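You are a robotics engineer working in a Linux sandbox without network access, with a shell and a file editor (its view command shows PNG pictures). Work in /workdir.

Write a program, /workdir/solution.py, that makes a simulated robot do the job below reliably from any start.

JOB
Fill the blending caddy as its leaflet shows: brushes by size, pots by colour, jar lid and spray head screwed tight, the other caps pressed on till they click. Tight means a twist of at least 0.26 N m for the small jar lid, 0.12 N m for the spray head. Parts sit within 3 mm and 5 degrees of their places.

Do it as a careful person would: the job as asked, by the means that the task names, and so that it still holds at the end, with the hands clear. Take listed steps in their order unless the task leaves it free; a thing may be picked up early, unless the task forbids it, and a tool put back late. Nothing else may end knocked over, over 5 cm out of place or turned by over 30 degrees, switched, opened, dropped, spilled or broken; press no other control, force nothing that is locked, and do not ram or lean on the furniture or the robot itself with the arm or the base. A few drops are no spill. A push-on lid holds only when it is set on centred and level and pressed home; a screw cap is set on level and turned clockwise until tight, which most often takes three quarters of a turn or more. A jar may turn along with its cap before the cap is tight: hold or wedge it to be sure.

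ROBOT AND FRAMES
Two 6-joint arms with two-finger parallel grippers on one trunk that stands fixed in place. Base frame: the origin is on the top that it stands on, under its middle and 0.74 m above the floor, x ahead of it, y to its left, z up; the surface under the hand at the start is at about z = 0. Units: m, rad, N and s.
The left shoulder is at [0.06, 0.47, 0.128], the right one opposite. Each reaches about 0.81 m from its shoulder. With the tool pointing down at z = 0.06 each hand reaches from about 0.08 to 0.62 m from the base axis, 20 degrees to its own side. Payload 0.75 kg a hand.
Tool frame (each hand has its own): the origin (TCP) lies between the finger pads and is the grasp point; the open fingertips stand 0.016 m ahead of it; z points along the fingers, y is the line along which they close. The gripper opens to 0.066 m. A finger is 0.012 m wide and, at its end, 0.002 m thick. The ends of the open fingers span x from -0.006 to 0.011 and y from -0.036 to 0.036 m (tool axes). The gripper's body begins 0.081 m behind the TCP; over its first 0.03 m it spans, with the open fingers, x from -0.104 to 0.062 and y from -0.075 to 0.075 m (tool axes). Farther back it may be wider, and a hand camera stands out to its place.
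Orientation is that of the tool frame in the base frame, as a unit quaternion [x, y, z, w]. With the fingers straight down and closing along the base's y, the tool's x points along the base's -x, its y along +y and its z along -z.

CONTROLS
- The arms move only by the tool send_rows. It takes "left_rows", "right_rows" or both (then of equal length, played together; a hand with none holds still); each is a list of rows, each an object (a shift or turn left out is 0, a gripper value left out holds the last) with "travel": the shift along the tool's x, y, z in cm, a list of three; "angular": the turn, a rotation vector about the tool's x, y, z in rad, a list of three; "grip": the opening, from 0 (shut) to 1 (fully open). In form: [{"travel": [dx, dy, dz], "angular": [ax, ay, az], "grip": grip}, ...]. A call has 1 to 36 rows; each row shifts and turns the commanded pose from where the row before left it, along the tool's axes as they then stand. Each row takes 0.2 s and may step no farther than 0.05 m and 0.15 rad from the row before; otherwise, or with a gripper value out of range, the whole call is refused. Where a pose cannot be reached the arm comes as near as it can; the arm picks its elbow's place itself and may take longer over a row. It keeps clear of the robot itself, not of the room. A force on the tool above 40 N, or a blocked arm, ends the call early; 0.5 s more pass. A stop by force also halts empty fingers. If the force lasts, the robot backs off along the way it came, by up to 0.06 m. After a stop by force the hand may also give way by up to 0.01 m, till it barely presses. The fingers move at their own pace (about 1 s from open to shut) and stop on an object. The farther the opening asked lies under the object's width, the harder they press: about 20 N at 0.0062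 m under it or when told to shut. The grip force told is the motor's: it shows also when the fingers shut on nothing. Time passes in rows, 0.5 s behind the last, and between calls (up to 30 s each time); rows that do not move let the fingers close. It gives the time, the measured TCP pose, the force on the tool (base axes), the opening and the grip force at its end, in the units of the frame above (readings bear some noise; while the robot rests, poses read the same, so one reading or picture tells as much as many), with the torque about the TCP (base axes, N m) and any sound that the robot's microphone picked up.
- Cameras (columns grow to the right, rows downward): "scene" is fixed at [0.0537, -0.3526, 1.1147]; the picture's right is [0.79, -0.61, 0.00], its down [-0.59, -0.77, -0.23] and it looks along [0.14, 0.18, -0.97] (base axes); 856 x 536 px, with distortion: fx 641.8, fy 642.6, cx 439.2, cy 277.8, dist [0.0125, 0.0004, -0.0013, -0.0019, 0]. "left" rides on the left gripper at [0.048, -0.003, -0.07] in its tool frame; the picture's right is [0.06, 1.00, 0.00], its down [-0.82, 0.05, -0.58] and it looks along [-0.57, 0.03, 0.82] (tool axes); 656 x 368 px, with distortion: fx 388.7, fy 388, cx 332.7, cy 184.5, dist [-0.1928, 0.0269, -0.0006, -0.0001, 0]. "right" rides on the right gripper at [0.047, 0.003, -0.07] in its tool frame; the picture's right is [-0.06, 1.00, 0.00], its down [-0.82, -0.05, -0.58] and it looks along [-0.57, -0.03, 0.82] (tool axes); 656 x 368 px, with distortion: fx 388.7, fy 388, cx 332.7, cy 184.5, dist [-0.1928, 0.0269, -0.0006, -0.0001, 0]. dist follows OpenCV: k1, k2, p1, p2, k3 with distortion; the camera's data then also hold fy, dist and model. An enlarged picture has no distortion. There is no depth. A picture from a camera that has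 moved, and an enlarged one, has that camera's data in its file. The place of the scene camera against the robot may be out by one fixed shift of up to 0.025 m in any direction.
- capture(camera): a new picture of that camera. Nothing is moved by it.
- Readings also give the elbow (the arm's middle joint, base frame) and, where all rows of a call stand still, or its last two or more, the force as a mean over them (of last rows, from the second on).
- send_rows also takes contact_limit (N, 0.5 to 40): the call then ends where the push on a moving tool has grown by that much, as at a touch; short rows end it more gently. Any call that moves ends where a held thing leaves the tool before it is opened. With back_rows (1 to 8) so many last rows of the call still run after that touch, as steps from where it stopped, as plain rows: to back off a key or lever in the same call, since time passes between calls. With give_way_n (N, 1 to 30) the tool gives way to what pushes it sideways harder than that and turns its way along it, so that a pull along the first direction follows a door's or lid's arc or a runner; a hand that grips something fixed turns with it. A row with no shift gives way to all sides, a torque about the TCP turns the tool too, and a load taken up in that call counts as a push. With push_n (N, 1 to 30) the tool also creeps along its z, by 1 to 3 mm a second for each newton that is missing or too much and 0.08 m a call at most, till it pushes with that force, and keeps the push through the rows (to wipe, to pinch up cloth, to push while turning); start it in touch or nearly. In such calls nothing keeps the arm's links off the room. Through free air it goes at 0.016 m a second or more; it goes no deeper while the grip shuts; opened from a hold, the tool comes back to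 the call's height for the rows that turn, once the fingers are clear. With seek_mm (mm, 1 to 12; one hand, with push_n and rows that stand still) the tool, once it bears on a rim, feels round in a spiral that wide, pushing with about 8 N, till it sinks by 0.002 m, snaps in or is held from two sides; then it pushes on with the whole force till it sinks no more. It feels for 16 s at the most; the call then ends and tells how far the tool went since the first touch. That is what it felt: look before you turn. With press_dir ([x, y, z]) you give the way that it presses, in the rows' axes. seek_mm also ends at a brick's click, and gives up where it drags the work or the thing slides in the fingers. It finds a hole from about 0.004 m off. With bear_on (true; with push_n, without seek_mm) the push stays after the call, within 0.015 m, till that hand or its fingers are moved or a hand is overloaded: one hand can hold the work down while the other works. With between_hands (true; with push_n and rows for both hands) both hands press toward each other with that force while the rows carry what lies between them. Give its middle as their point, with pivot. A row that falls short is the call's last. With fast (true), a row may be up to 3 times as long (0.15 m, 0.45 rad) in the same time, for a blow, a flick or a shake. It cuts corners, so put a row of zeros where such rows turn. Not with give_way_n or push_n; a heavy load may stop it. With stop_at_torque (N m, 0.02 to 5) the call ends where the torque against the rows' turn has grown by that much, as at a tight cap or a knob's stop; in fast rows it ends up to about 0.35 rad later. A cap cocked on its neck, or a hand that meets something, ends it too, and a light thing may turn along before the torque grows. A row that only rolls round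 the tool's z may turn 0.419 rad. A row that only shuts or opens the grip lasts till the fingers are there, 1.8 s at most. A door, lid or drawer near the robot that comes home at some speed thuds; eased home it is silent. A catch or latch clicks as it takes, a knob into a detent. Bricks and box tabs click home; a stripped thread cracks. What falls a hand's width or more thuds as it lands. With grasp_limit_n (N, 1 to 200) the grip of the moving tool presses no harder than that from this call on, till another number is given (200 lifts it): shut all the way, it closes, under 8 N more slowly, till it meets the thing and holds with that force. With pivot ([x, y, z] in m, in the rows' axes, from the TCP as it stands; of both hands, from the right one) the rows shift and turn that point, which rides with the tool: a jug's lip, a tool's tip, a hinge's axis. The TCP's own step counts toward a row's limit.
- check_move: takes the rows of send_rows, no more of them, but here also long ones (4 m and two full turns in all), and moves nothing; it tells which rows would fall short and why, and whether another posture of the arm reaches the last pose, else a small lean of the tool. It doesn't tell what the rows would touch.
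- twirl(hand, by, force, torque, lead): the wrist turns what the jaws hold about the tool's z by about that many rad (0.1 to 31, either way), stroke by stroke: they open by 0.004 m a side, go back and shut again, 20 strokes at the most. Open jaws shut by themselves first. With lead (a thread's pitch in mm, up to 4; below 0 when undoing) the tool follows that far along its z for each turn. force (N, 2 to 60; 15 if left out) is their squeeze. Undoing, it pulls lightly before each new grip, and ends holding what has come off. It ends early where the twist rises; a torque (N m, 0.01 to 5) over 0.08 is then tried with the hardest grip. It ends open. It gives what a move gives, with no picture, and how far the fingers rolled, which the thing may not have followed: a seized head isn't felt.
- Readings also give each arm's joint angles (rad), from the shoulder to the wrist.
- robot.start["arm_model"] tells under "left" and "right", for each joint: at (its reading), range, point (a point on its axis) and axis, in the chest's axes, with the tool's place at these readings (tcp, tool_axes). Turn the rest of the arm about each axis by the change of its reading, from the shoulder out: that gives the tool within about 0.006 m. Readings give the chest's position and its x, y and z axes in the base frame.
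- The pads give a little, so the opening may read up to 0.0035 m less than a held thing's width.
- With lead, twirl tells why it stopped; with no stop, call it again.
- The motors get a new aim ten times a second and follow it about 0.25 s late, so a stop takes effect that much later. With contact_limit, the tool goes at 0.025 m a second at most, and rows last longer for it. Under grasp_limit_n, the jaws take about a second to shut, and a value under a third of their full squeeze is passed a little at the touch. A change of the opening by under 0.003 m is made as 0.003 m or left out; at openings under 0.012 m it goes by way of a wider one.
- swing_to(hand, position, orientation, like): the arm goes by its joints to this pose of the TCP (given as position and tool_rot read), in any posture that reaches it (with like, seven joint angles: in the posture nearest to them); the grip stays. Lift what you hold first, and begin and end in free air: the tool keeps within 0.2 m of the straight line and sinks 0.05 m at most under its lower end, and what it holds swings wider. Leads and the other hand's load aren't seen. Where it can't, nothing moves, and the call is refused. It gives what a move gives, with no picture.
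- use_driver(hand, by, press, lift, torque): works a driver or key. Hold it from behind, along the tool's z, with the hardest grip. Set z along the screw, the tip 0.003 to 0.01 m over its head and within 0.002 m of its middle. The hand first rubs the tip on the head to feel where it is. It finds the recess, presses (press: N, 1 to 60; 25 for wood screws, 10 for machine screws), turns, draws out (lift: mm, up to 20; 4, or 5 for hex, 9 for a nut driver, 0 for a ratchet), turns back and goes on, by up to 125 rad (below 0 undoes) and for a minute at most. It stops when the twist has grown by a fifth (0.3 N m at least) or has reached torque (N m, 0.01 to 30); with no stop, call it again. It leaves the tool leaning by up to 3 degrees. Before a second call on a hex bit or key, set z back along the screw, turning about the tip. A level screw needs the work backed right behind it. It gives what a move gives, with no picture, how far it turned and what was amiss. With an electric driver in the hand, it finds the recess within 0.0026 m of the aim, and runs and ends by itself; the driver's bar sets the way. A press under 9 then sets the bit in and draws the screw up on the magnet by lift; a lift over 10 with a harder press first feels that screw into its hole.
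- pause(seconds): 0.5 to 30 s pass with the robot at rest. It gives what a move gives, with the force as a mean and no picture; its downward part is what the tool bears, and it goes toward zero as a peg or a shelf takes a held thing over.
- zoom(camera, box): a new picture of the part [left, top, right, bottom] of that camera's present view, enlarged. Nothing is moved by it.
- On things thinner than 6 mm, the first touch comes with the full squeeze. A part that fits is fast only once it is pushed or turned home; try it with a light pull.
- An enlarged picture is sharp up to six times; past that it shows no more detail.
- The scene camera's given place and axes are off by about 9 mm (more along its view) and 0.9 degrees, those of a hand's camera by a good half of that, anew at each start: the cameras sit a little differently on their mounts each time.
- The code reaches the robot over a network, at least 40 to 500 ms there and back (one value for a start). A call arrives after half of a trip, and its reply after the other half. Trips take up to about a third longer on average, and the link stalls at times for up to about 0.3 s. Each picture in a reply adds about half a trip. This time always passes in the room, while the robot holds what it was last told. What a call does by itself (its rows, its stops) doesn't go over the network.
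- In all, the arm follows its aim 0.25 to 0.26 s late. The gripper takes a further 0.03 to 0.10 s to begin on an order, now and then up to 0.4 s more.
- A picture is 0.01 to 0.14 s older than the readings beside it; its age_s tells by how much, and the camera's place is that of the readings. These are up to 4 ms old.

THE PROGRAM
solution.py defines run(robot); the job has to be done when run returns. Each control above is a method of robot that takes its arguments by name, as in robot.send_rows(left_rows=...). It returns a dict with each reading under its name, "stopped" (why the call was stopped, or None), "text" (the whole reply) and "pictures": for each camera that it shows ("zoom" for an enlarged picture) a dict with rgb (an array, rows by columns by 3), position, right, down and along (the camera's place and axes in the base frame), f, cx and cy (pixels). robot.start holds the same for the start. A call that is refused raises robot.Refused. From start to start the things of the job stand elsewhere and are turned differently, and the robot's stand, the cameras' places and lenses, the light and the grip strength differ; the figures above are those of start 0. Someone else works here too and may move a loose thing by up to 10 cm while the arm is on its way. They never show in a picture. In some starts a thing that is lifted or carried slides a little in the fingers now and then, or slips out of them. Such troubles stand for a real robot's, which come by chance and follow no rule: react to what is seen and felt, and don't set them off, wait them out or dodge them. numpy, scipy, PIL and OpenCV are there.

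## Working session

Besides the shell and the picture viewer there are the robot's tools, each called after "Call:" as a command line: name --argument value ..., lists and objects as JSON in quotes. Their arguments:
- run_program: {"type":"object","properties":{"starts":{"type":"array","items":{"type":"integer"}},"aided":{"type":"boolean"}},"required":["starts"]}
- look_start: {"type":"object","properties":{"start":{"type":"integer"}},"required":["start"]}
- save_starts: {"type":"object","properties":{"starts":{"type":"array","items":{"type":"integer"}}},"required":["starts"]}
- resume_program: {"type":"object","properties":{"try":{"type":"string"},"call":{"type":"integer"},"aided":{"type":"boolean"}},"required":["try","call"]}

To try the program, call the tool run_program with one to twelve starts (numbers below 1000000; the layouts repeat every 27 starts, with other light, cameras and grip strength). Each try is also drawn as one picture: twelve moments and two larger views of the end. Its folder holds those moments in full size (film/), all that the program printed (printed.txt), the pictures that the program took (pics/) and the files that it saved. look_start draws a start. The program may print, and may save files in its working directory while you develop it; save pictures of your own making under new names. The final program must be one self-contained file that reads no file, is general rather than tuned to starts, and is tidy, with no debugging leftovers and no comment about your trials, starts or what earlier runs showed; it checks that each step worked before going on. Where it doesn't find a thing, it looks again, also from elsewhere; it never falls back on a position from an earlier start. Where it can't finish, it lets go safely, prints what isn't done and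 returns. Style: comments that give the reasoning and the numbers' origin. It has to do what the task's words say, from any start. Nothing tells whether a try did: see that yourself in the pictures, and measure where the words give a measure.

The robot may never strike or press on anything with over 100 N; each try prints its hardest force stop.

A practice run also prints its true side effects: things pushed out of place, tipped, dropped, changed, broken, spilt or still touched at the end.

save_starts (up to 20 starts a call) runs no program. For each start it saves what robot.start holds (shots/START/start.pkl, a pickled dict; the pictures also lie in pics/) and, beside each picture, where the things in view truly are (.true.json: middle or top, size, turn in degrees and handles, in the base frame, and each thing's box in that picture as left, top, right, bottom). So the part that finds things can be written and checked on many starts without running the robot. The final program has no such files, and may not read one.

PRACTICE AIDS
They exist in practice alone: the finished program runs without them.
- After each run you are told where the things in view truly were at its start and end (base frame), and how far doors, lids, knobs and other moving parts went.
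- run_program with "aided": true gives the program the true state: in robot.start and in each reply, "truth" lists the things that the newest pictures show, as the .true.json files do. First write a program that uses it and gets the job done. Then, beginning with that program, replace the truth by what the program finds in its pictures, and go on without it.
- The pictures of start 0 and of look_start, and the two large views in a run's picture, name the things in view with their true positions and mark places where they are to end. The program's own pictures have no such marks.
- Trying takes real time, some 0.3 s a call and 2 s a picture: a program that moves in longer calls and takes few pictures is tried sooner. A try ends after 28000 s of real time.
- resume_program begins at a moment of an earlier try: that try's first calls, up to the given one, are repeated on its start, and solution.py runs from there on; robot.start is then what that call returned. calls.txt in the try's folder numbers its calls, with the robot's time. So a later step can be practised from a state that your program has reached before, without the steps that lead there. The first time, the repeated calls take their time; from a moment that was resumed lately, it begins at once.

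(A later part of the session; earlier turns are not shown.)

```bash
cd /workdir; cat dev/trace.py; wc -l src/*.py
```

```text
# ---- tracing (development only) ----
import builtins
class G: aims = 0; robot = None; log = None; raw = None; n = 0; fits = []; truth = {}; troubles = []; stats = []; job = None
def say(*a):
    builtins.print(f'c{G.robot.calls} t{G.robot.now:.0f}', *a, file=G.log, flush=True)
def print(*a):
    G.troubles.append(f'c{G.robot.calls} ' + ' '.join(map(str, a))); say('!!!', *a)
    if isinstance(sys.exc_info()[1], ValueError): traceback.print_exc(file=G.log)
def mm(v): return '(' + ' '.join(f'{x * 1e3:.1f}' for x in np.ravel(v)) + ')'
def dg(v): return '(' + ' '.join(f'{x / DEG:.1f}' for x in np.ravel(v)) + ')'
def lean_of(h): return np.degrees(np.arctan2(-(h.pose[2, 0]), -h.pose[2, 2]))
def extra(r): return ' | '.join(l for l in r['text'].split('\n') if l and not l.startswith(('left', 'right', 'chest', 'time', 'truth')))[:200]
def wrap(cls, name):
    def deco(g):
        f = getattr(cls, name); setattr(cls, name, lambda self, *a, **k: g(f, self, *a, **k))
    return deco
_fit2 = Fit.__init__
def _fit3(self, views, shape, *a, **k):
    _fit2(self, views, shape, *a, **k); self.shape = shape; G.fits = G.fits[-12:] + [self]
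Fit.__init__ = _fit3
def shot(tag, view, *pairs):
    im = None
    for shape, pose, col in pairs: im = overlay(view, shape, pose, im, col)
    cv2.imwrite(f'c{view.call:04d}_{tag}.jpg', im[:, :, ::-1], [cv2.IMWRITE_JPEG_QUALITY, 85])
def fit_of(pose):
    return next((f for f in G.fits[::-1] if np.allclose(f.pose, pose, atol=1e-7)), G.fits[-1])
def q(f): return f'{f.count:.0f}/{len(f.hits)}'
@wrap(Workplace, 'picture')
def _(f, w, arm):
    v = f(w, arm); v.call = G.robot.calls; t = G.robot.last.get('truth', []); t = t['things'] if isinstance(t, dict) else t
    for x in t: G.truth[x['name']] = x
    if w.stocked: KEPT.append(dict(call=v.call, readings=v.readings, opening=v.opening, arm=arm.name, truth=t, caddy=w.caddy, held=arm.held and arm.held.name, grasp=arm.grasp, first=arm.first_grasp))
    return v
KEPT = []
@wrap(Arm, 'take_readings')
def _(f, arm, r):
    f(arm, r)
    if G.raw: builtins.print(f'c{G.robot.calls} t{G.robot.now:.1f} {arm.name[0]} {sys._getframe(2).f_code.co_name} at {mm(arm.tool[:3, 3])} miss {mm((arm.tool - arm.tool_at(getattr(arm, "goal", arm.angles)))[:3, 3])} F {r[arm.name + "_ft_force"]} M {r[arm.name + "_moment"]} w {arm.opening * 1e3:.1f} {r[arm.name + "_finger_force"]} {extra(r)}', file=G.raw, flush=True)
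    if G.log and 'heard' in r['text']: say('   ', [l for l in r['text'].split('\n') if 'heard' in l])
import sys
@wrap(Hands, 'sight_part')
def _(f, w, v, part):
    before = part.pose
    try: pose = f(w, v, part)
    except Trouble:
        shot('lost', v, (part.shape, before, (255, 0, 0))); raise
    ft = fit_of(pose); say(f'  sight {q(ft)} merit {merit_of(ft, [v], part, .9):.2f} moved {mm((pose - before)[:3, 3])} turned {dg(untwist(pose @ inverse(before))[:3])}')
    shot('part', v, (part.shape, before, (255, 0, 0)), (part.shape, pose, (0, 255, 0))); return pose
@wrap(Hands, 'take')
def _(f, w, part, hold):
    arm = hold.arm; say(f' take {part.name} {arm.name} lean {lean_of(hold):.0f} head {heading(hold.pose[:3, 1]) / DEG:.0f} w {hold.width * 1e3:.1f} gap {hold.gap * 1e3:.1f} at {mm(part.pose[:3, 3])}')
    f(w, part, hold); say(f'  held w {arm.opening * 1e3:.1f} off {mm(untwist(arm.grasp @ arm.hold.pose)[3:])} ease {arm.ease(arm.angles):.1f}'); return arm
@wrap(Hands, 'sight_held')
def _(f, w, arm, v):
    before = arm.grasp; share = f(w, arm, v); ft = fit_of(v.tool @ arm.grasp); d = untwist(shift(-PAD) @ arm.grasp @ inverse(before) @ shift(PAD))
    say(f'  in hand {q(ft)} slip {dg(d[:3])} {mm(d[3:])} w {arm.opening * 1e3:.1f}'); G.held = [(arm.held.shape, v.tool @ before, (255, 0, 0)), (ft.shape, ft.pose, (0, 255, 0))]; shot('held', v, *G.held); return share
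@wrap(Hands, 'sight_caddy')
def _(f, w, v, bar):
    before, arm = w.caddy, v.arm
    if arm.held is None: G.held = []
    try: pose = f(w, v, bar)
    except Trouble:
        say(f'  caddy {q(G.fits[-1])}'); shot('held', v, *G.held, (CADDY, G.fits[-1].pose, (0, 255, 255))); raise
    ft = G.fits[-1]; s = arm.held.seat if arm.held else np.eye(4)
    say(f'  caddy {q(ft)} seat moved {mm((ft.pose @ s - before @ s)[:3, 3])}'); arm.held and shot('held', v, *G.held, (CADDY, pose, (0, 255, 255))); return pose
@wrap(Hands, 'descend')
def _(f, w, arm, tool, touch):
    h = f(w, arm, tool, touch); say(f'  descend touch {touch * 1e3:.0f} -> {h * 1e3:.1f} side {mm((arm.tool - tool)[:2, 3])}' + (' BLOCKED' if h > arm.held.rest else ' AIR' if h == DEEPEST else '')); return h
@wrap(Arm, 'seek')
def _(f, arm):
    before = arm.tool; f(arm); say('  seek', mm((arm.tool - before)[:3, 3]), extra(G.robot.last)); G.stats.append('seek:' + arm.held.name)
@wrap(Fitter, 'press')
def _(f, w, arm, tool):
    was = clicked(arm); f(w, arm, tool); say(f'  press (clicked before {was}) -> {clicked(arm)} at {mm((arm.tool - tool)[:3, 3])}')
@wrap(Fitter, 'insert')
def _(f, w, arm, seat):
    G.aims = 0; say(f' insert {arm.held.name} ease {arm.ease(arm.angles):.1f}')
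    try: f(w, arm, seat)
    finally:
        if G.aims > 1: G.stats.append(f'{arm.held.name}x{G.aims}')
@wrap(Fitter, 'aim')
def _(f, w, arm, seat):
    G.aims += 1; return f(w, arm, seat)
@wrap(Fitter, 'run_down')
def _(f, w, arm):
    z = arm.tool[2, 3]; f(w, arm); say(f'  run down: sunk {(z - arm.tool[2, 3]) * 1e3:.1f} to {mm((arm.tool @ arm.grasp - w.seat_of(arm.held))[:3, 3])}')
@wrap(Fitter, 'sight_foot')
def _(f, w, helper, vessel, pose):
    new = f(w, helper, vessel, pose); ft = G.fits[-1]; say(f'  foot {q(ft)} moved {mm((ft.pose - pose)[:3, 3])}'); shot('foot', ft.views[0], (vessel.shape, pose, (255, 0, 0)), (vessel.shape, ft.pose, (0, 255, 0))); return new
@wrap(Arm, 'roll')
def _(f, arm, angle):
    m = f(arm, angle); G.rolls.append(f'{m:.2f}' if angle > .1 else f'f{m:.2f}' if angle > 0 else '/'); return m
@wrap(Fitter, 'twist_tight')
def _(f, w, arm, helper):
    G.rolls = []; r = 0
    try: r = f(w, arm, helper); return r
    finally: say('  twist', ' '.join(G.rolls), f'=> {r:.2f}'); G.stats.append(f'T{r:.2f}')
@wrap(Job, 'seen_seated')
def _(f, w, views, part, bar):
    before = part.pose; ok = f(w, views, part, bar); ft = G.fits[-1]; off = inverse(w.seat_of(part)) @ ft.pose; d = untwist(off); v = views[0]
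    say(f'  seated {part.name} {q(ft)} merit {merit_of(ft, views, part, .9):.2f} off {mm(d[3:])} {dg(d[:3])} mid {mm(spot(off, part.shape.top / 2 * Z)[:2])}' + ' LOST' * (not ok) + (' true ' + true_off(w, part) if isinstance(part.shape, Brush) else ''))
    if len(views) < 4 or not ok:
        for v in views: shot('seated', v, (part.shape, before, (255, 0, 0)), (part.shape, ft.pose, (0, 255, 0)))
    return ok
_bristle_end = bristle_end
def bristle_end(view, shape, top):
    G.end = m, a, e = _bristle_end(view, shape, top); im = view.rgb.copy()
    for s in (-1, 1): cv2.circle(im, tuple(np.rint(view.pixels(e + s * shape.radius * turn(2, a)[:3, 0])[0]).astype(int)), 3, (0, 255, 0), -1)
    cv2.circle(im, tuple(np.rint(view.pixels(top)[0]).astype(int)), 3, (255, 0, 0), -1)
    cv2.imwrite(f'c{G.robot.calls:04d}_top.jpg', im[:, :, ::-1], [cv2.IMWRITE_JPEG_QUALITY, 85]); return G.end
@wrap(Job, 'sight_brush')
def _(f, w, part):
    f(w, part); off = inverse(w.seat_of(part)) @ part.pose
    say(f'  top {part.name} m {G.end[0]:.2f} lean {mm(spot(off, part.shape.top * Z)[:2])} spin {heading(off[:3, 0]) / DEG:.1f}' + ' ASKEW' * int(part.askew) + ' true ' + true_off(w, part))
    if part.askew: G.stats.append('~' + part.name[:3])
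@wrap(Job, 'straighten')
def _(f, w, brushes):
    say('== straighten'); save(w); G.stats.append('|'); f(w, brushes)
def true_off(w, part):
    x, c = G.truth.get(part.name.replace('brush', 'blending brush')), G.truth.get('blending caddy')
    if x is None: return ''
    frame = w.caddy.copy(); frame[:2, 3] = c['centre'][:2]
    return f"{mm(spot(inverse(frame @ part.seat), x['centre'])[:2])} tilt {x['tilt']} yaw {(x['yaw'] - c['yaw'] + 45) % 90 - 45:.0f}"
@wrap(Workplace, 'fit_caddy')
def _(f, w, views, pose):
    ft = f(w, views, pose); d = untwist(inverse(w.caddy) @ ft.pose); say(f'  fit caddy {q(ft)} {mm(d[3:])} {dg(d[2])}'); return ft
@wrap(Fitter, 'work_in')
def _(f, w, arm, tool):
    G.n = 0; r = f(w, arm, tool)
    if G.n: G.stats.append(f'{arm.held.name}:{G.n}{"+" if r else "-"}')
    return r
for _name in ('tap', 'hook'):
    @wrap(Fitter, _name)
    def _(f, w, arm, tool, rim, name=_name):
        G.n += 1; say('  ' + name); return f(w, arm, tool, rim)
@wrap(Job, 'look_again')
def _(f, w):
    say('== final look'); save(w); f(w); say(' to do', [p.name for p in w.to_do()]); G.stats.append('final:' + ','.join(p.name for p in w.to_do()))
@wrap(Workplace, 'search')
def _(f, w, part):
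    before = {p: p.pose for p in w.parts.values()}; say('search', part.name)
    try: f(w, part)
    finally: say(' found', {p.name: mm(spot(p.pose, p.shape.top / 2 * Z) - spot(b, p.shape.top / 2 * Z)) + f' up {p.pose[2, 2]:.2f} z {spot(p.pose, p.shape.top / 2 * Z)[2]:.3f}' + ' LOST' * bool(p.lost) for p, b in before.items() if b is not None and (p is part or length((p.pose - b)[:3, 3]) > .003)})
def save(w):
    keep = w.views, w.sightings, w.random; w.views, w.sightings, w.random = [], [], None
    dump(f'w{G.robot.calls}.pkl', w); w.views, w.sightings, w.random = keep
for _name in ('install', 'stage'):
    @wrap(Job, _name)
    def _(f, w, part, name=_name):
        if name == 'install': say('==', part.name); save(w)
        return f(w, part)
@wrap(Workplace, 'take_stock')
def _(f, w):
    if RESUME is None: f(w); say('stocked', [p.name for p in w.parts.values() if p.lost], round(w.wall, 3), [l[:2, 3].round(3).tolist() for l in w.leaflets]); save(w)
@wrap(Workplace, 'calibrate')
def _(f, w):
    if RESUME is None: f(w); say('calibrated', len(w.sightings))
STAGE = False
@wrap(Job, 'prepare')
def _(f, w):
    G.job = w
    if RESUME is None or STAGE: f(w)
def judge():
    """Offsets of the parts from their seats by the last truth (aided runs only)."""
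    if not G.truth: return ''
    w = G.job; r = G.robot.capture(camera='scene'); t = r.get('truth', []); t = t['things'] if isinstance(t, dict) else t
    for x in t: G.truth[x['name']] = x
    pickle.dump((G.truth, w.caddy), open('end.pkl', 'wb'))
    c = G.truth['blending caddy']; frame = w.caddy.copy(); frame[:2, 3] = c['centre'][:2]; out = []
    for name, x in G.truth.items():
        key = name.replace('blending ', '').replace('paint ', '').replace('small mist ', '').replace('small retarder ', '').replace('rinse ', '').replace('brush bridge', 'bridge').replace('pot lid', 'lid')
        part = leaflet_parts().get(key)
        if part is None: continue
        d = spot(inverse(frame), x['centre']) - spot(part.seat, part.shape.top / 2 * Z); off = length(d[:2]) / MM
        yaw = (x['yaw'] - heading(frame[:3, 0]) / DEG + 45) % 90 - 45
        if 'brush' in key: out.append(f'{key[:3]} {off:.1f}/{x["tilt"]}/{yaw:.0f}')
        elif off < 20 and not key.endswith(' lid') and (off > 2.2 or x['tilt'] > 2 or abs(d[2]) > 2 * MM) or off > 20 and not key.endswith(' lid') and G.job.parts[key].seated or key.endswith(' lid') and off < 20 and (off > 2.2 or x['tilt'] > 2 or abs(d[2]) > 2 * MM): out.append(f'{key} {mm(d)}/{x["tilt"]}')
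    return ' | '.join(out)
RESUME = None
_run, _Job = run, Job
def run(robot):
    global Job
    G.robot = Spy(robot); G.log, G.raw = open('log.txt', 'w'), open('raw.txt', 'w'); t = time.process_time()
    if RESUME:
        w = undump(RESUME, G.robot); w.random = np.random.default_rng(2); G.robot.calls = int(RESUME.split('/w')[-1][:-4]); w.robot = G.robot; w.mishaps = Trouble, robot.Refused
        for a in w.arms: a.robot = G.robot
        Job = lambda robot: w
    try: _run(G.robot)
    except Exception: builtins.print(traceback.format_exc()[-1200:]); traceback.print_exc(file=G.log)
    pickle.dump(KEPT, open('kept.pkl', 'wb'))
    with contextlib.suppress(Exception): builtins.print(judge())
    builtins.print(G.robot.stamp(), f'cpu {time.process_time() - t:.0f}', ' '.join(G.stats)); builtins.print('\n'.join(G.troubles)[-1200:])
@wrap(Arm, 'follow')
def _(f, arm, *legs, **k):
    start = arm.angles
    try: f(arm, *legs, **k)
    except Trouble as e:
        if 'fell short' in str(e):
            say('SHORT from', start.round(2), 'goal', arm.goal.round(2), 'at', arm.angles.round(2), [l[:330] for l in G.robot.last['text'].split('\n') if not re.match(r'(left|right)_|chest|time|truth', l)])
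            pickle.dump((legs, k, arm.name, arm.errors, arm.angles, G.robot.last['text']), open(f'short{G.robot.calls}.pkl', 'wb'))
        raise
import re
@wrap(Job, 'stand_up')
def _(f, w, part):
    say('== up', part.name); f(w, part)
@wrap(Job, 'pinch_for')
def _(f, w, part):
    h = f(w, part); say('  pinch', h and f'{h.arm.name} z {spot(h.pose, PAD)[2] * 1e3:.0f} lean {lean_of(h):.0f} head {heading(h.pose[:3, 1]) / DEG:.0f}'); return h
   116 src/10_head.py
   318 src/20_arm.py
   264 src/30_view.py
   428 src/40_shapes.py
   170 src/50_space.py
   104 src/60_find.py
   210 src/65_relief.py
   351 src/70_cell.py
   368 src/80_hands.py
   465 src/90_job.py
  2794 total
```

```bash
cd /workdir; cat src/90_job.py
```

```text
# ------------------------------------------------------------------------------------------------
# Seating parts, pressing caps on and screwing them tight
# ------------------------------------------------------------------------------------------------

# Where to try next, around the aim, if a part has landed on a rim. Holes are 1 mm wider than parts.
NUDGES = np.vstack([1.3 * MM * circle(4)[[0, 2, 1, 3]], 2.6 * MM * circle(8)[[1, 5, 3, 7]]])
# The way of a collar onto a neck whose rim it has landed on: aside and up from there (mm) and its
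# tilt (deg). Tipped, one side of it goes down beside the neck, is drawn against it and stood up.
HOOK = np.array([(0, 4, 0), (4.5, 3, 12), (4.5, 1, 12), (4.5, -0.5, 12), (4.5, -2, 12), (2.5, -2, 12), (0.5, -2, 12),
                 (-1.5, -2, 12), (-3.5, -2, 12), (-3.5, -1.5, 8.4), (-3.5, -1.5, 4.8), (-3.5, -1.5, 1.2),
                 (-3.5, -1.5, -2.4), (-3.5, -3.5, -2.4), (0, -4, 0)])
FOOT_HOLD = 4 * MM * Z     # the TCP on a vessel's axis when the fingertips reach 20 mm up from its foot
ROLL = 130 * DEG           # one stroke of the wrist


class Unscrewed(Trouble):
    """A cap has come up without its vessel."""


def downward(force):
    return np.r_[-force * Z, 0, 0, 0]


def clicked(arm):
    return 'snap' in arm.heard or 'click' in arm.heard


class Fitter(Hands):

    def aim(self, arm, seat):
        """One picture shows the held part and the caddy. It gives the tool pose for a seat in it."""
        view, before = self.picture(arm), arm.grasp
        if self.sight_held(arm, view) < arm.held.bar or swung(before, arm.grasp):
            raise Trouble(f'the {arm.held.name} does not sit in the fingers as it should')
        return self.tool_for(arm, self.sight_caddy(view, min(1.5 * arm.held.bar, 0.3)) @ seat)

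    def press(self, arm, tool):
        """Push a cap down, harder and harder, till it clicks. That takes 8 to 12 N if it is centred."""
        for force in (8, 13, 18):
            if not clicked(arm):
                arm.guide(shift((arm.tool - tool)[2, 3] * Z) @ tool, touching=True, load=downward(force))
        arm.guide(shift((arm.tool - tool)[2, 3] * Z) @ tool, touching=True)
        arm.held.snaps = not clicked(arm)

    def settle(self, arm, tool, touch):
        """Lower the held part till it rests, and tell whether it is in."""
        part = arm.held
        height = self.descend(arm, tool, touch)
        if part.snaps and height < part.gates[-1] + 3 * MM:
            self.press(arm, tool)
            return not part.snaps
        return DEEPEST < height < part.rest

    def tap(self, arm, tool, rim):
        """Lift the held part off a rim and set it down again at a new aim."""
        for pose in (shift((arm.tool - tool)[:3, 3] * [1, 1, 0]) @ tool, tool):
            arm.guide(shift((rim + 5 * MM) * Z) @ pose)
        return self.settle(arm, tool, rim + MM)

    def hook(self, arm, tool, rim):
        """Work the spray head's collar over the neck, from a side on which there is room to tip it."""
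        base, sides = shift(rim * Z) @ tool, circle(8)[:, None]
        aside, up, tilt = HOOK.T[..., None]
        lips = (base @ arm.grasp)[:3, 3] + 10.5 * MM * sides    # the collar's inner radius
        tilts = twist(tilt * DEG * np.dstack([np.cross(Z, sides), 0 * sides]))
        ways = shift((aside * sides + up * Z) * MM) @ about(lips, tilts) @ base
        space = Space(arm, self.obstacles(arm, self.parts[arm.held.vessel]), arm.opening)
        room = space.room(arm.angles_for(ways)).min(1)
        way = ways[np.argmax(np.minimum(room, 6 * MM) + self.random.uniform(0, 2 * MM, len(room)))]
        if room.max() > 0:
            arm.follow(arm.line(*way[:2]), speed=0.5, free=False)
            for pose, angle in zip(way[2:], tilt[2:, 0]):
                arm.guide(pose, touching=angle < 6)
        return self.settle(arm, tool, rim)

    def work_in(self, arm, tool):
        """Get the held part off the rim that it has landed on, and in. It tells whether that worked."""
        part, rim = arm.held, (arm.tool - tool)[2, 3]
        if not 0 < rim < part.gates[0] + 4 * MM:
            return False
        if rim < part.gates[-1] + 4 * MM and part.shape is SPRAY_HEAD:
            return any(self.hook(arm, shift(nudge) @ tool, rim) for nudge in (0 * Z, 0 * Z, *NUDGES[:4]))
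        if rim < part.gates[-1] + 4 * MM and (part.snaps or part.vessel):
            # Feeling round for the way in overshoots about as far as it had to go.
            arm.seek()
            tool = shift((arm.tool - tool)[:3, 3] * [0.5, 0.5, 0]) @ tool
            return self.settle(arm, tool, (arm.tool - tool)[2, 3])
        # Anything taller than a cap would swing in the fingers under that much force.
        return any(self.tap(arm, shift(nudge) @ tool, rim) for nudge in NUDGES)

    def insert(self, arm, seat):
        """Lower the held part through its gates. If it does not go in, raise it and aim afresh."""
        part, arm.heard = arm.held, ''
        doubt = 5 * MM if isinstance(part.shape, Brush) else MM    # how well its lower end is known
        for _ in range(3):
            tool = self.aim(arm, seat)
            if self.settle(arm, tool, part.gates[0] + doubt) or self.work_in(arm, tool):
                return
            arm.follow(arm.line(shift((part.gates[0] + LIFT) * Z) @ tool), speed=0.5)
        raise Trouble(f'the {part.name} does not go in')

    def put_down(self, arm, stop):
        if not self.over_seat(arm.held, stop):
            return super().put_down(arm, stop)
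        seat = inverse(self.caddy) @ stop
        self.carry(arm, stop)
        self.insert(arm, seat)
        self.release(arm, self.caddy @ seat)

    def run_down(self, arm):
        """Turn a cap clockwise on a vessel in its well, pressing lightly, stroke by stroke."""
        cap, base = arm.held, arm.tool
        centre, middle = (base @ arm.grasp)[:3, 3], 24
        turns = np.arange(-middle, middle + 1) * 5 * DEG
        angles = arm.angles_for(about(centre, turn(2, turns)) @ base)
        opening = arm.hold.width + 10 * MM
        free = Space(arm, self.obstacles(arm, self.parts[cap.vessel]), opening).room(angles) > 4 * MM
        smooth = abs(np.diff(angles, axis=0)).max(1) < 0.3
        first = middle + int(np.cumprod(free[middle + 1:] & smooth[middle:]).sum())
        last = middle - int(np.cumprod(free[middle - 1::-1] & smooth[middle - 1::-1]).sum())
        if first - last < 4:
            raise Trouble(f'there is no room to turn the {cap.name}')
        at, turned, sunk = middle, 0, 0
        thread = max(centre[2] - self.seat_of(cap)[2, 3], 0)    # if the hand sinks more, it has slid down the cap

        def poses(indices):
            return shift(sunk * Z) @ about(centre, turn(2, turns[indices])) @ base

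        # By 330 degrees the thread has surely taken, and the vessel begins to turn along.
        while turned < 330 * DEG:
            if at > last:
                arm.follow(arm.line(*poses(np.arange(at, last - 1, -1))), speed=0.5, free=False, load=downward(7))
                turned, sunk = turned + turns[at] - turns[last], np.clip((arm.tool - base)[2, 3], -thread, 0)
                arm.guide(poses(last), touching=True)
            at = first if turned < 330 * DEG else middle
            arm.grip(opening)
            arm.follow(arm.line(*poses(np.arange(last, at + 1))))
            arm.guide(poses(at))
            arm.guide(poses(at))
            arm.grip(0)
            if not arm.holds_its_width():
                raise Trouble(f'the fingers lost the {cap.name}')

    @contextlib.contextmanager
    def joined(self, arm):
        """Take the held cap and its vessel for one part. If the other hand then finds no vessel
        under the cap, the thread has not taken, and they are two again."""
        cap, hold, grasp, origin = arm.held, arm.hold, arm.grasp, arm.origin
        if not cap.vessel:
            yield
            return
        vessel, apart, lower = self.parts[cap.vessel], dict(vars(cap)), shift(-CAPPED[cap.shape].height * Z)
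        cap.join(vessel)
        arm.hold, arm.origin, vessel.pose = hold.at(inverse(lower) @ hold.pose), vessel.pose, None
        arm.first_grasp = arm.grasp = grasp @ lower
        try:
            yield
        except Unscrewed:
            vars(cap).update(apart)
            arm.hold, arm.first_grasp, arm.grasp, arm.origin = hold, grasp, grasp, origin
            vessel.pose, vessel.lost, vessel.seated = self.seat_of(vessel), True, False
            raise

    def meeting(self, arm, helper):
        """Postures in which one hand holds a vessel about level and the other is ready to take its foot."""
        side = np.sign(helper.shoulder[1, 3])
        x, y, z, yaw, tilt, spin = grid([0.3, 0.36, 0.42], [-0.04, 0.04], [0.26, 0.33], [-20, 0, 20],
                                        [80, 90, 100], np.arange(12) * 30).T
        vessels = shift(np.c_[x, y, z]) @ turn(2, yaw * DEG) @ turn(0, side * tilt * DEG) @ turn(2, spin * DEG)
        holding = arm.angles_for(vessels @ inverse(arm.grasp))
        # The helper's wrist rolls round the vessel's axis, so any roll will do to begin with.
        ready = solve_angles(inverse(helper.base) @ vessels @ shift(FOOT_HOLD - BACK_OFF * Z))
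        ready[:, 5] = -ROLL / 2
        with self.imagined(parked=helper):
            room = self.space(arm).room(holding)
        with self.imagined(parked=arm):
            stroke = ready[:, None] + np.linspace(0, ROLL, 5)[:, None] * np.eye(6)[5]
            room = np.minimum(room, self.space(helper, FULL_OPENING).room(stroke).min(1))
        merit = np.where(room > 0.015, arm.ease(holding) + helper.ease(ready) + np.minimum(ready[:, 4], 0.8)
                         - 0.5 * span(holding, arm.angles), -9)
        best = merit.argmax()
        if merit[best] == -9:
            raise Trouble('there is no room for the hands to meet')
        return holding[best], ready[best]

    def sight_foot(self, helper, vessel, pose):
        """The two arms disagree by up to 5 mm, so the helper looks for itself."""
        fit = Fit([self.picture(helper)], vessel.shape, pose, [0.004, 0.004, 1e-4, 3 * MM, 3 * MM, 2 * MM],
                  (25, 14, 9, 5, 3, 2))
        return fit.pose if fit.share > 0.4 else pose

    def centre_on_foot(self, helper, pose):
        """Put the open fingers round the foot of a vessel, along its axis."""
        now = helper.tool
        tool = shift(spot(pose, FOOT_HOLD) - now[:3, 3]) @ about(now[:3, 3], swing(now[:3, 2], pose[:3, 2])) @ now
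        tool = tool @ shift(-MM * X)    # a little toward the middle of the pads
        if length((tool - now)[:3, 3]) > 0.02:
            helper.follow(helper.line(tool @ shift(-0.03 * Z), tool @ shift(-6 * MM * Z)), speed=0.7)
            helper.guide(tool @ shift(-3 * MM * Z))
        helper.guide(tool)
        helper.guide(tool)

    def twist_tight(self, arm, helper):
        """Roll the held vessel against its cap in steps. It tells the greatest lasting twist.

        The moment read includes the wrist's friction, which is measured with open fingers first.
        A running thread bumps every 30 degrees, so only a twist that lasts that long counts.
        """
        vessel, lasting = arm.held, [0]
        pose = self.sight_foot(helper, vessel, arm.tool @ arm.grasp)
        helper.hold = Hold(helper, None, vessel.shape.foot, FULL_OPENING)
        self.centre_on_foot(helper, pose)
        for _ in range(6):
            pose = self.sight_foot(helper, vessel, pose)
            self.centre_on_foot(helper, pose)
            friction = np.mean([helper.roll(0.06) for _ in range(3)][1:])
            helper.grip(0)
            if not helper.holds_its_width():
                raise (Unscrewed if helper.opening < 6 * MM else Trouble)(f'the {helper.name} hand found no foot to hold')
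            twists, done = [0, 0], False
            while helper.readings[5] < ROLL / 2 and not done:
                twists.append(helper.roll(0.13) - friction)
                lasting.append(max(np.median(twists[-4:]), min(twists[-2:]) - 0.05))
                # From about 0.15 N m over the twist asked, the cap rolls out of the other hand.
                done = lasting[-1] > vessel.tight + 0.09 or np.sum(np.array(lasting) > vessel.tight + 0.04) > 5
            helper.roll(-0.03)
            if done:
                break
            helper.grip(FULL_OPENING)
            helper.roll(-ROLL / 2 - helper.readings[5])
        self.back_off(helper)
        return max(lasting)

    def tighten(self, arm):
        """A vessel turns along in its well long before its cap is tight. So it is lifted out by
        the cap, the other hand takes its foot and twists it tight, and it is put back."""
        helper, vessel = self.other(arm), arm.held
        arm.follow(arm.line(shift((CADDY.TOP - CADDY.FLOOR + LIFT) * Z) @ arm.tool), speed=0.5)
        with self.joined(arm):
            self.sight_held(arm, self.picture(arm))
            holding, ready = self.meeting(arm, helper)
            self.go(arm, holding)
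            self.go(helper, ready, FULL_OPENING)
            # The twist read is up to a fifth too high.
            if self.twist_tight(arm, helper) < 1.2 * vessel.tight:
                raise Trouble(f'the {vessel.name} does not get tight')
        vessel.tight = 0
        self.park(helper)
        self.carry(arm, self.seat_of(vessel))
        self.insert(arm, vessel.seat)


# ------------------------------------------------------------------------------------------------
# The job
# ------------------------------------------------------------------------------------------------

ATTEMPTS = 8
# A picture tells how a brush's top is off to 0.6 mm and 0.5 degrees. Its middle is half as far off.
LEANING, TURNED = 3.5 * MM, 3.5 * DEG


class Job(Fitter):

    def is_home(self, part):
        """Whether a part is done with and in its seat. The seats leave no more play than the 3 mm and
        5 degrees allowed, so the limits only have to tell inside from outside, whatever a picture misses."""
        off = inverse(self.seat_of(part)) @ part.pose
        facing = np.cos(heading(off[:3, 0]) - part.shape.spins).max()
        return (not part.tight and not part.snaps and length(off[:3, 3]) < 7 * MM
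                and min(off[2, 2], facing) > np.cos(8 * DEG))

    def seen_seated(self, views, part, bar):
        """Measure a part that has been left in its seat, and tell whether it is still there."""
        fit = Fit(views, part.shape, part.pose, [0.025, 0.025, 0.003, 2 * MM, 2 * MM, MM], (12, 8, 5, 3, 2),
                  self.things(part), part.pose @ shift(part.shape.top / 3 * Z))
        if len(fit.hits) < 10 * len(views):    # it is all but hidden
            return True
        part.pose = fit.pose
        return merit_of(fit, views, part, 0.9) > bar and self.is_home(part)

    def install(self, part):
        """Bring a part into its seat, make it fast, and look whether it stays there."""
        if not self.is_home(part):
            arm = self.fetch(part)
            # What is taken in its seat isn't pulled out: a cap may be half fast.
            if not self.over_seat(part, arm.origin):
                self.lift(arm)
                self.carry(arm, self.seat_of(part))
            self.insert(arm, part.seat)
            if part.vessel:
                self.run_down(arm)
            if part.tight:
                self.tighten(arm)
            self.release(arm, self.seat_of(part))
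            if not self.seen_seated([self.picture(arm)], part, part.bar):
                raise Trouble(f'the {part.name} is not seen in its seat')
        part.seated = True

    def stage(self, part):
        """The brushes will stand 0.2 m high. What they would cut off is moved out beforehand."""
        with self.imagined(self.later(part)):
            late = self.best_take(part)
        if len(part.shape.rests) and late < EASY and self.best_take(part) > late + 0.3:
            self.relay(part, *self.plan_relay(part))

    def recover(self, skip):
        """After trouble, find out what the hands hold, and free them."""
        for arm in self.arms:
            if arm.hold is not None:
                arm.take_hold()
            if arm.held is not None and not arm.holds_its_width():
                part, pose, arm.held = arm.held, arm.tool @ arm.grasp, None
                part.pose = pose if self.over_seat(part, pose) else shift(arm.tool[:3, 3] * [1, 1, 0]) @ part.shape.attitudes[0]
            if arm.held is None and arm.hold is not None:
                self.back_off(arm)
        for arm in self.arms:
            if arm.held is not None:
                with contextlib.suppress(Trouble):
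                    self.lift(arm)
                self.park(self.other(arm))
                self.set_aside(arm, skip)

    def free_hands(self):
        for skip in range(4):
            try:
                return self.recover(skip)
            except self.mishaps as trouble:
                print(f'Trouble: {trouble}.')
        for arm in self.arms:
            if arm.held is not None:
                self.let_down(arm)

    def attempt(self, step, part):
        """Try a step with a part, and tell whether it went without trouble. After trouble, neither
        the part nor the caddy is taken to be where it was."""
        try:
            if self.jostled:
                self.find_caddy()
            if part.lost:
                before = part.pose
                self.search(part)
                if before is not None and length((part.pose - before)[:3, 3]) < 6 * MM:
                    part.bar *= 0.7    # a poor look may have raised a false alarm, and must not do so for ever
            step(part)
            return True
        except self.mishaps as trouble:
            print(f'Trouble: {trouble}.')
            self.jostled = part.lost = True
            self.free_hands()
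            return False

    def to_do(self, parts=None):
        return [part for part in parts or self.parts.values() if not part.seated]

    def prepare(self):
        """Find everything, and clear the way."""
        self.calibrate()
        self.take_stock()
        for part in sorted(self.to_do(), key=lambda part: not part.lost):
            any(self.attempt(self.stage, part) for _ in range(3))

    def fill(self, parts=None):
        """Install all parts, or some, in the leaflet's order."""
        attempts = collections.Counter()
        while self.to_do(parts):
            part = self.to_do(parts)[0]
            if attempts[part] == ATTEMPTS:
                raise Trouble(f'{ATTEMPTS} attempts with the {part.name} have failed')
            attempts[part] += 1
            self.attempt(self.install, part)

    def sight_brush(self, part):
        """Measure from above how a brush leans and is turned in its seat, which no side view tells well enough."""
        for _ in range(3):
            with contextlib.suppress(Trouble):
                top = spot(self.seat_of(part), part.shape.top * Z)
                view = self.look_down_on(top)
                seat = self.sight_caddy(view, 0) @ part.seat
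                merit, angle, end = bristle_end(self.close_up(view, top, part.shape.radius + 0.014), part.shape, top)
                if merit > 0.25:
                    lean, spin = spot(inverse(seat), end) * [1, 1, 0], wrapped(2 * (angle - heading(seat[:3, 0]))) / 2
                    part.pose = self.seat_of(part) @ part.shape.leaning(lean) @ turn(2, spin)
                    part.askew = bool(length(lean) > LEANING or abs(spin) > TURNED)
                    return
                self.find_caddy()
        part.askew = False
        print(f'Not checked: the bristles of the {part.name} are not made out.')

    def pinch_for(self, part):
        """A hold on a brush in its seat whose fingers close along the way that it leans. Between
        its neighbours that may only be had from above, on its flats, which also undoes a turn."""
        seat, shape, choices = self.seat_of(part), part.shape, []
        off = inverse(seat) @ part.pose
        lean = unit(spot(off, shape.top * Z) * [1, 1, 0])
        for arm in self.arms:
            on_flats, on_handle = Hold(arm, *shape.flats, 2 * GAPS[0], 0.4), Hold(arm, *shape.holds[0], GAPS[0])
            for hold in (on_flats, on_handle)[:1 if abs(heading(off[:3, 0])) > TURNED else 2]:
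                merit = self.access(part, hold, seat)[0]
                merit += (merit > 2.5) * 8 * abs(hold.pose[:, None, :3, 1] @ lean) + self.random.uniform(0, 0.2, merit.shape)
                which, spin = np.unravel_index(merit.argmax(), merit.shape)
                choices.append((merit.max(), hold.at(turn(2, shape.spins[spin]) @ hold.pose[which])))
        merit, hold = max(choices, key=lambda choice: choice[0])
        return hold if merit > 0 else None

    def stand_up(self, part):
        """Shut the fingers gently where a brush would stand upright, and open them again. The hand
        keeps still meanwhile: with the brush in it, it would push the bridge against the others."""
        hold, seat, leaning = self.pinch_for(part), self.seat_of(part), part.pose
        if hold is None:
            return
        self.face(part, hold, seat)
        arm, tool, pad = hold.arm, seat @ hold.pose, spot(hold.pose, PAD)
        way = spot(seat, pad) - spot(leaning, pad)
        way += 0.6 * MM * unit(way)    # its tip has mostly slid about that far the other way
        self.close_in(arm, shift(spot(part.pose, pad) - spot(seat, pad) + (way @ tool[:3, 1]) * tool[:3, 1]) @ tool)
        arm.grip(0, 7)
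        part.pose = seat
        self.back_off(arm)

    def straighten(self, brushes):
        """A brush stands on its tip, with play there and in the bridge. One in three topples as far
        as that allows, or has rolled between the fingers. About every other try stands it up."""
        for rounds_left in reversed(range(12)):
            for part in brushes:
                self.sight_brush(part)
                if part.askew and rounds_left:
                    part.seated = self.attempt(self.stand_up, part)
                    self.fill(brushes)
            if not any(part.askew for part in brushes):
                return

    def look_again(self):
        """Later work may have knocked a part out of its seat."""
        self.find_caddy()
        parts = [part for part in self.parts.values() if part.pose is not None]
        views = self.look_round(parts, 6)
        for part in parts:
            part.seated = self.seen_seated(views, part, 0.1)
            part.lost = not part.seated

    def withdraw(self):
        """Leave both hands clear."""
        for arm in self.arms:
            with contextlib.suppress(*self.mishaps):
                self.park(arm)


def run(robot):
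    job = Job(robot)
    brushes = [part for part in job.parts.values() if isinstance(part.shape, Brush)]
    try:
        job.prepare()
        job.fill([job.parts['bridge'], *brushes])
        job.straighten(brushes)
        for _ in range(3):
            job.fill()
            job.straighten(brushes)
            job.look_again()
            if not job.to_do():
                break
    except job.mishaps as trouble:
        print(f'Giving up: {trouble}.')
    job.withdraw()
    missing = [part.name + ' (askew)' * part.askew for part in job.parts.values() if part.askew or not part.seated]
    print('Not done: ' + ', '.join(missing) + '.' if missing else 'The caddy is filled.')
```

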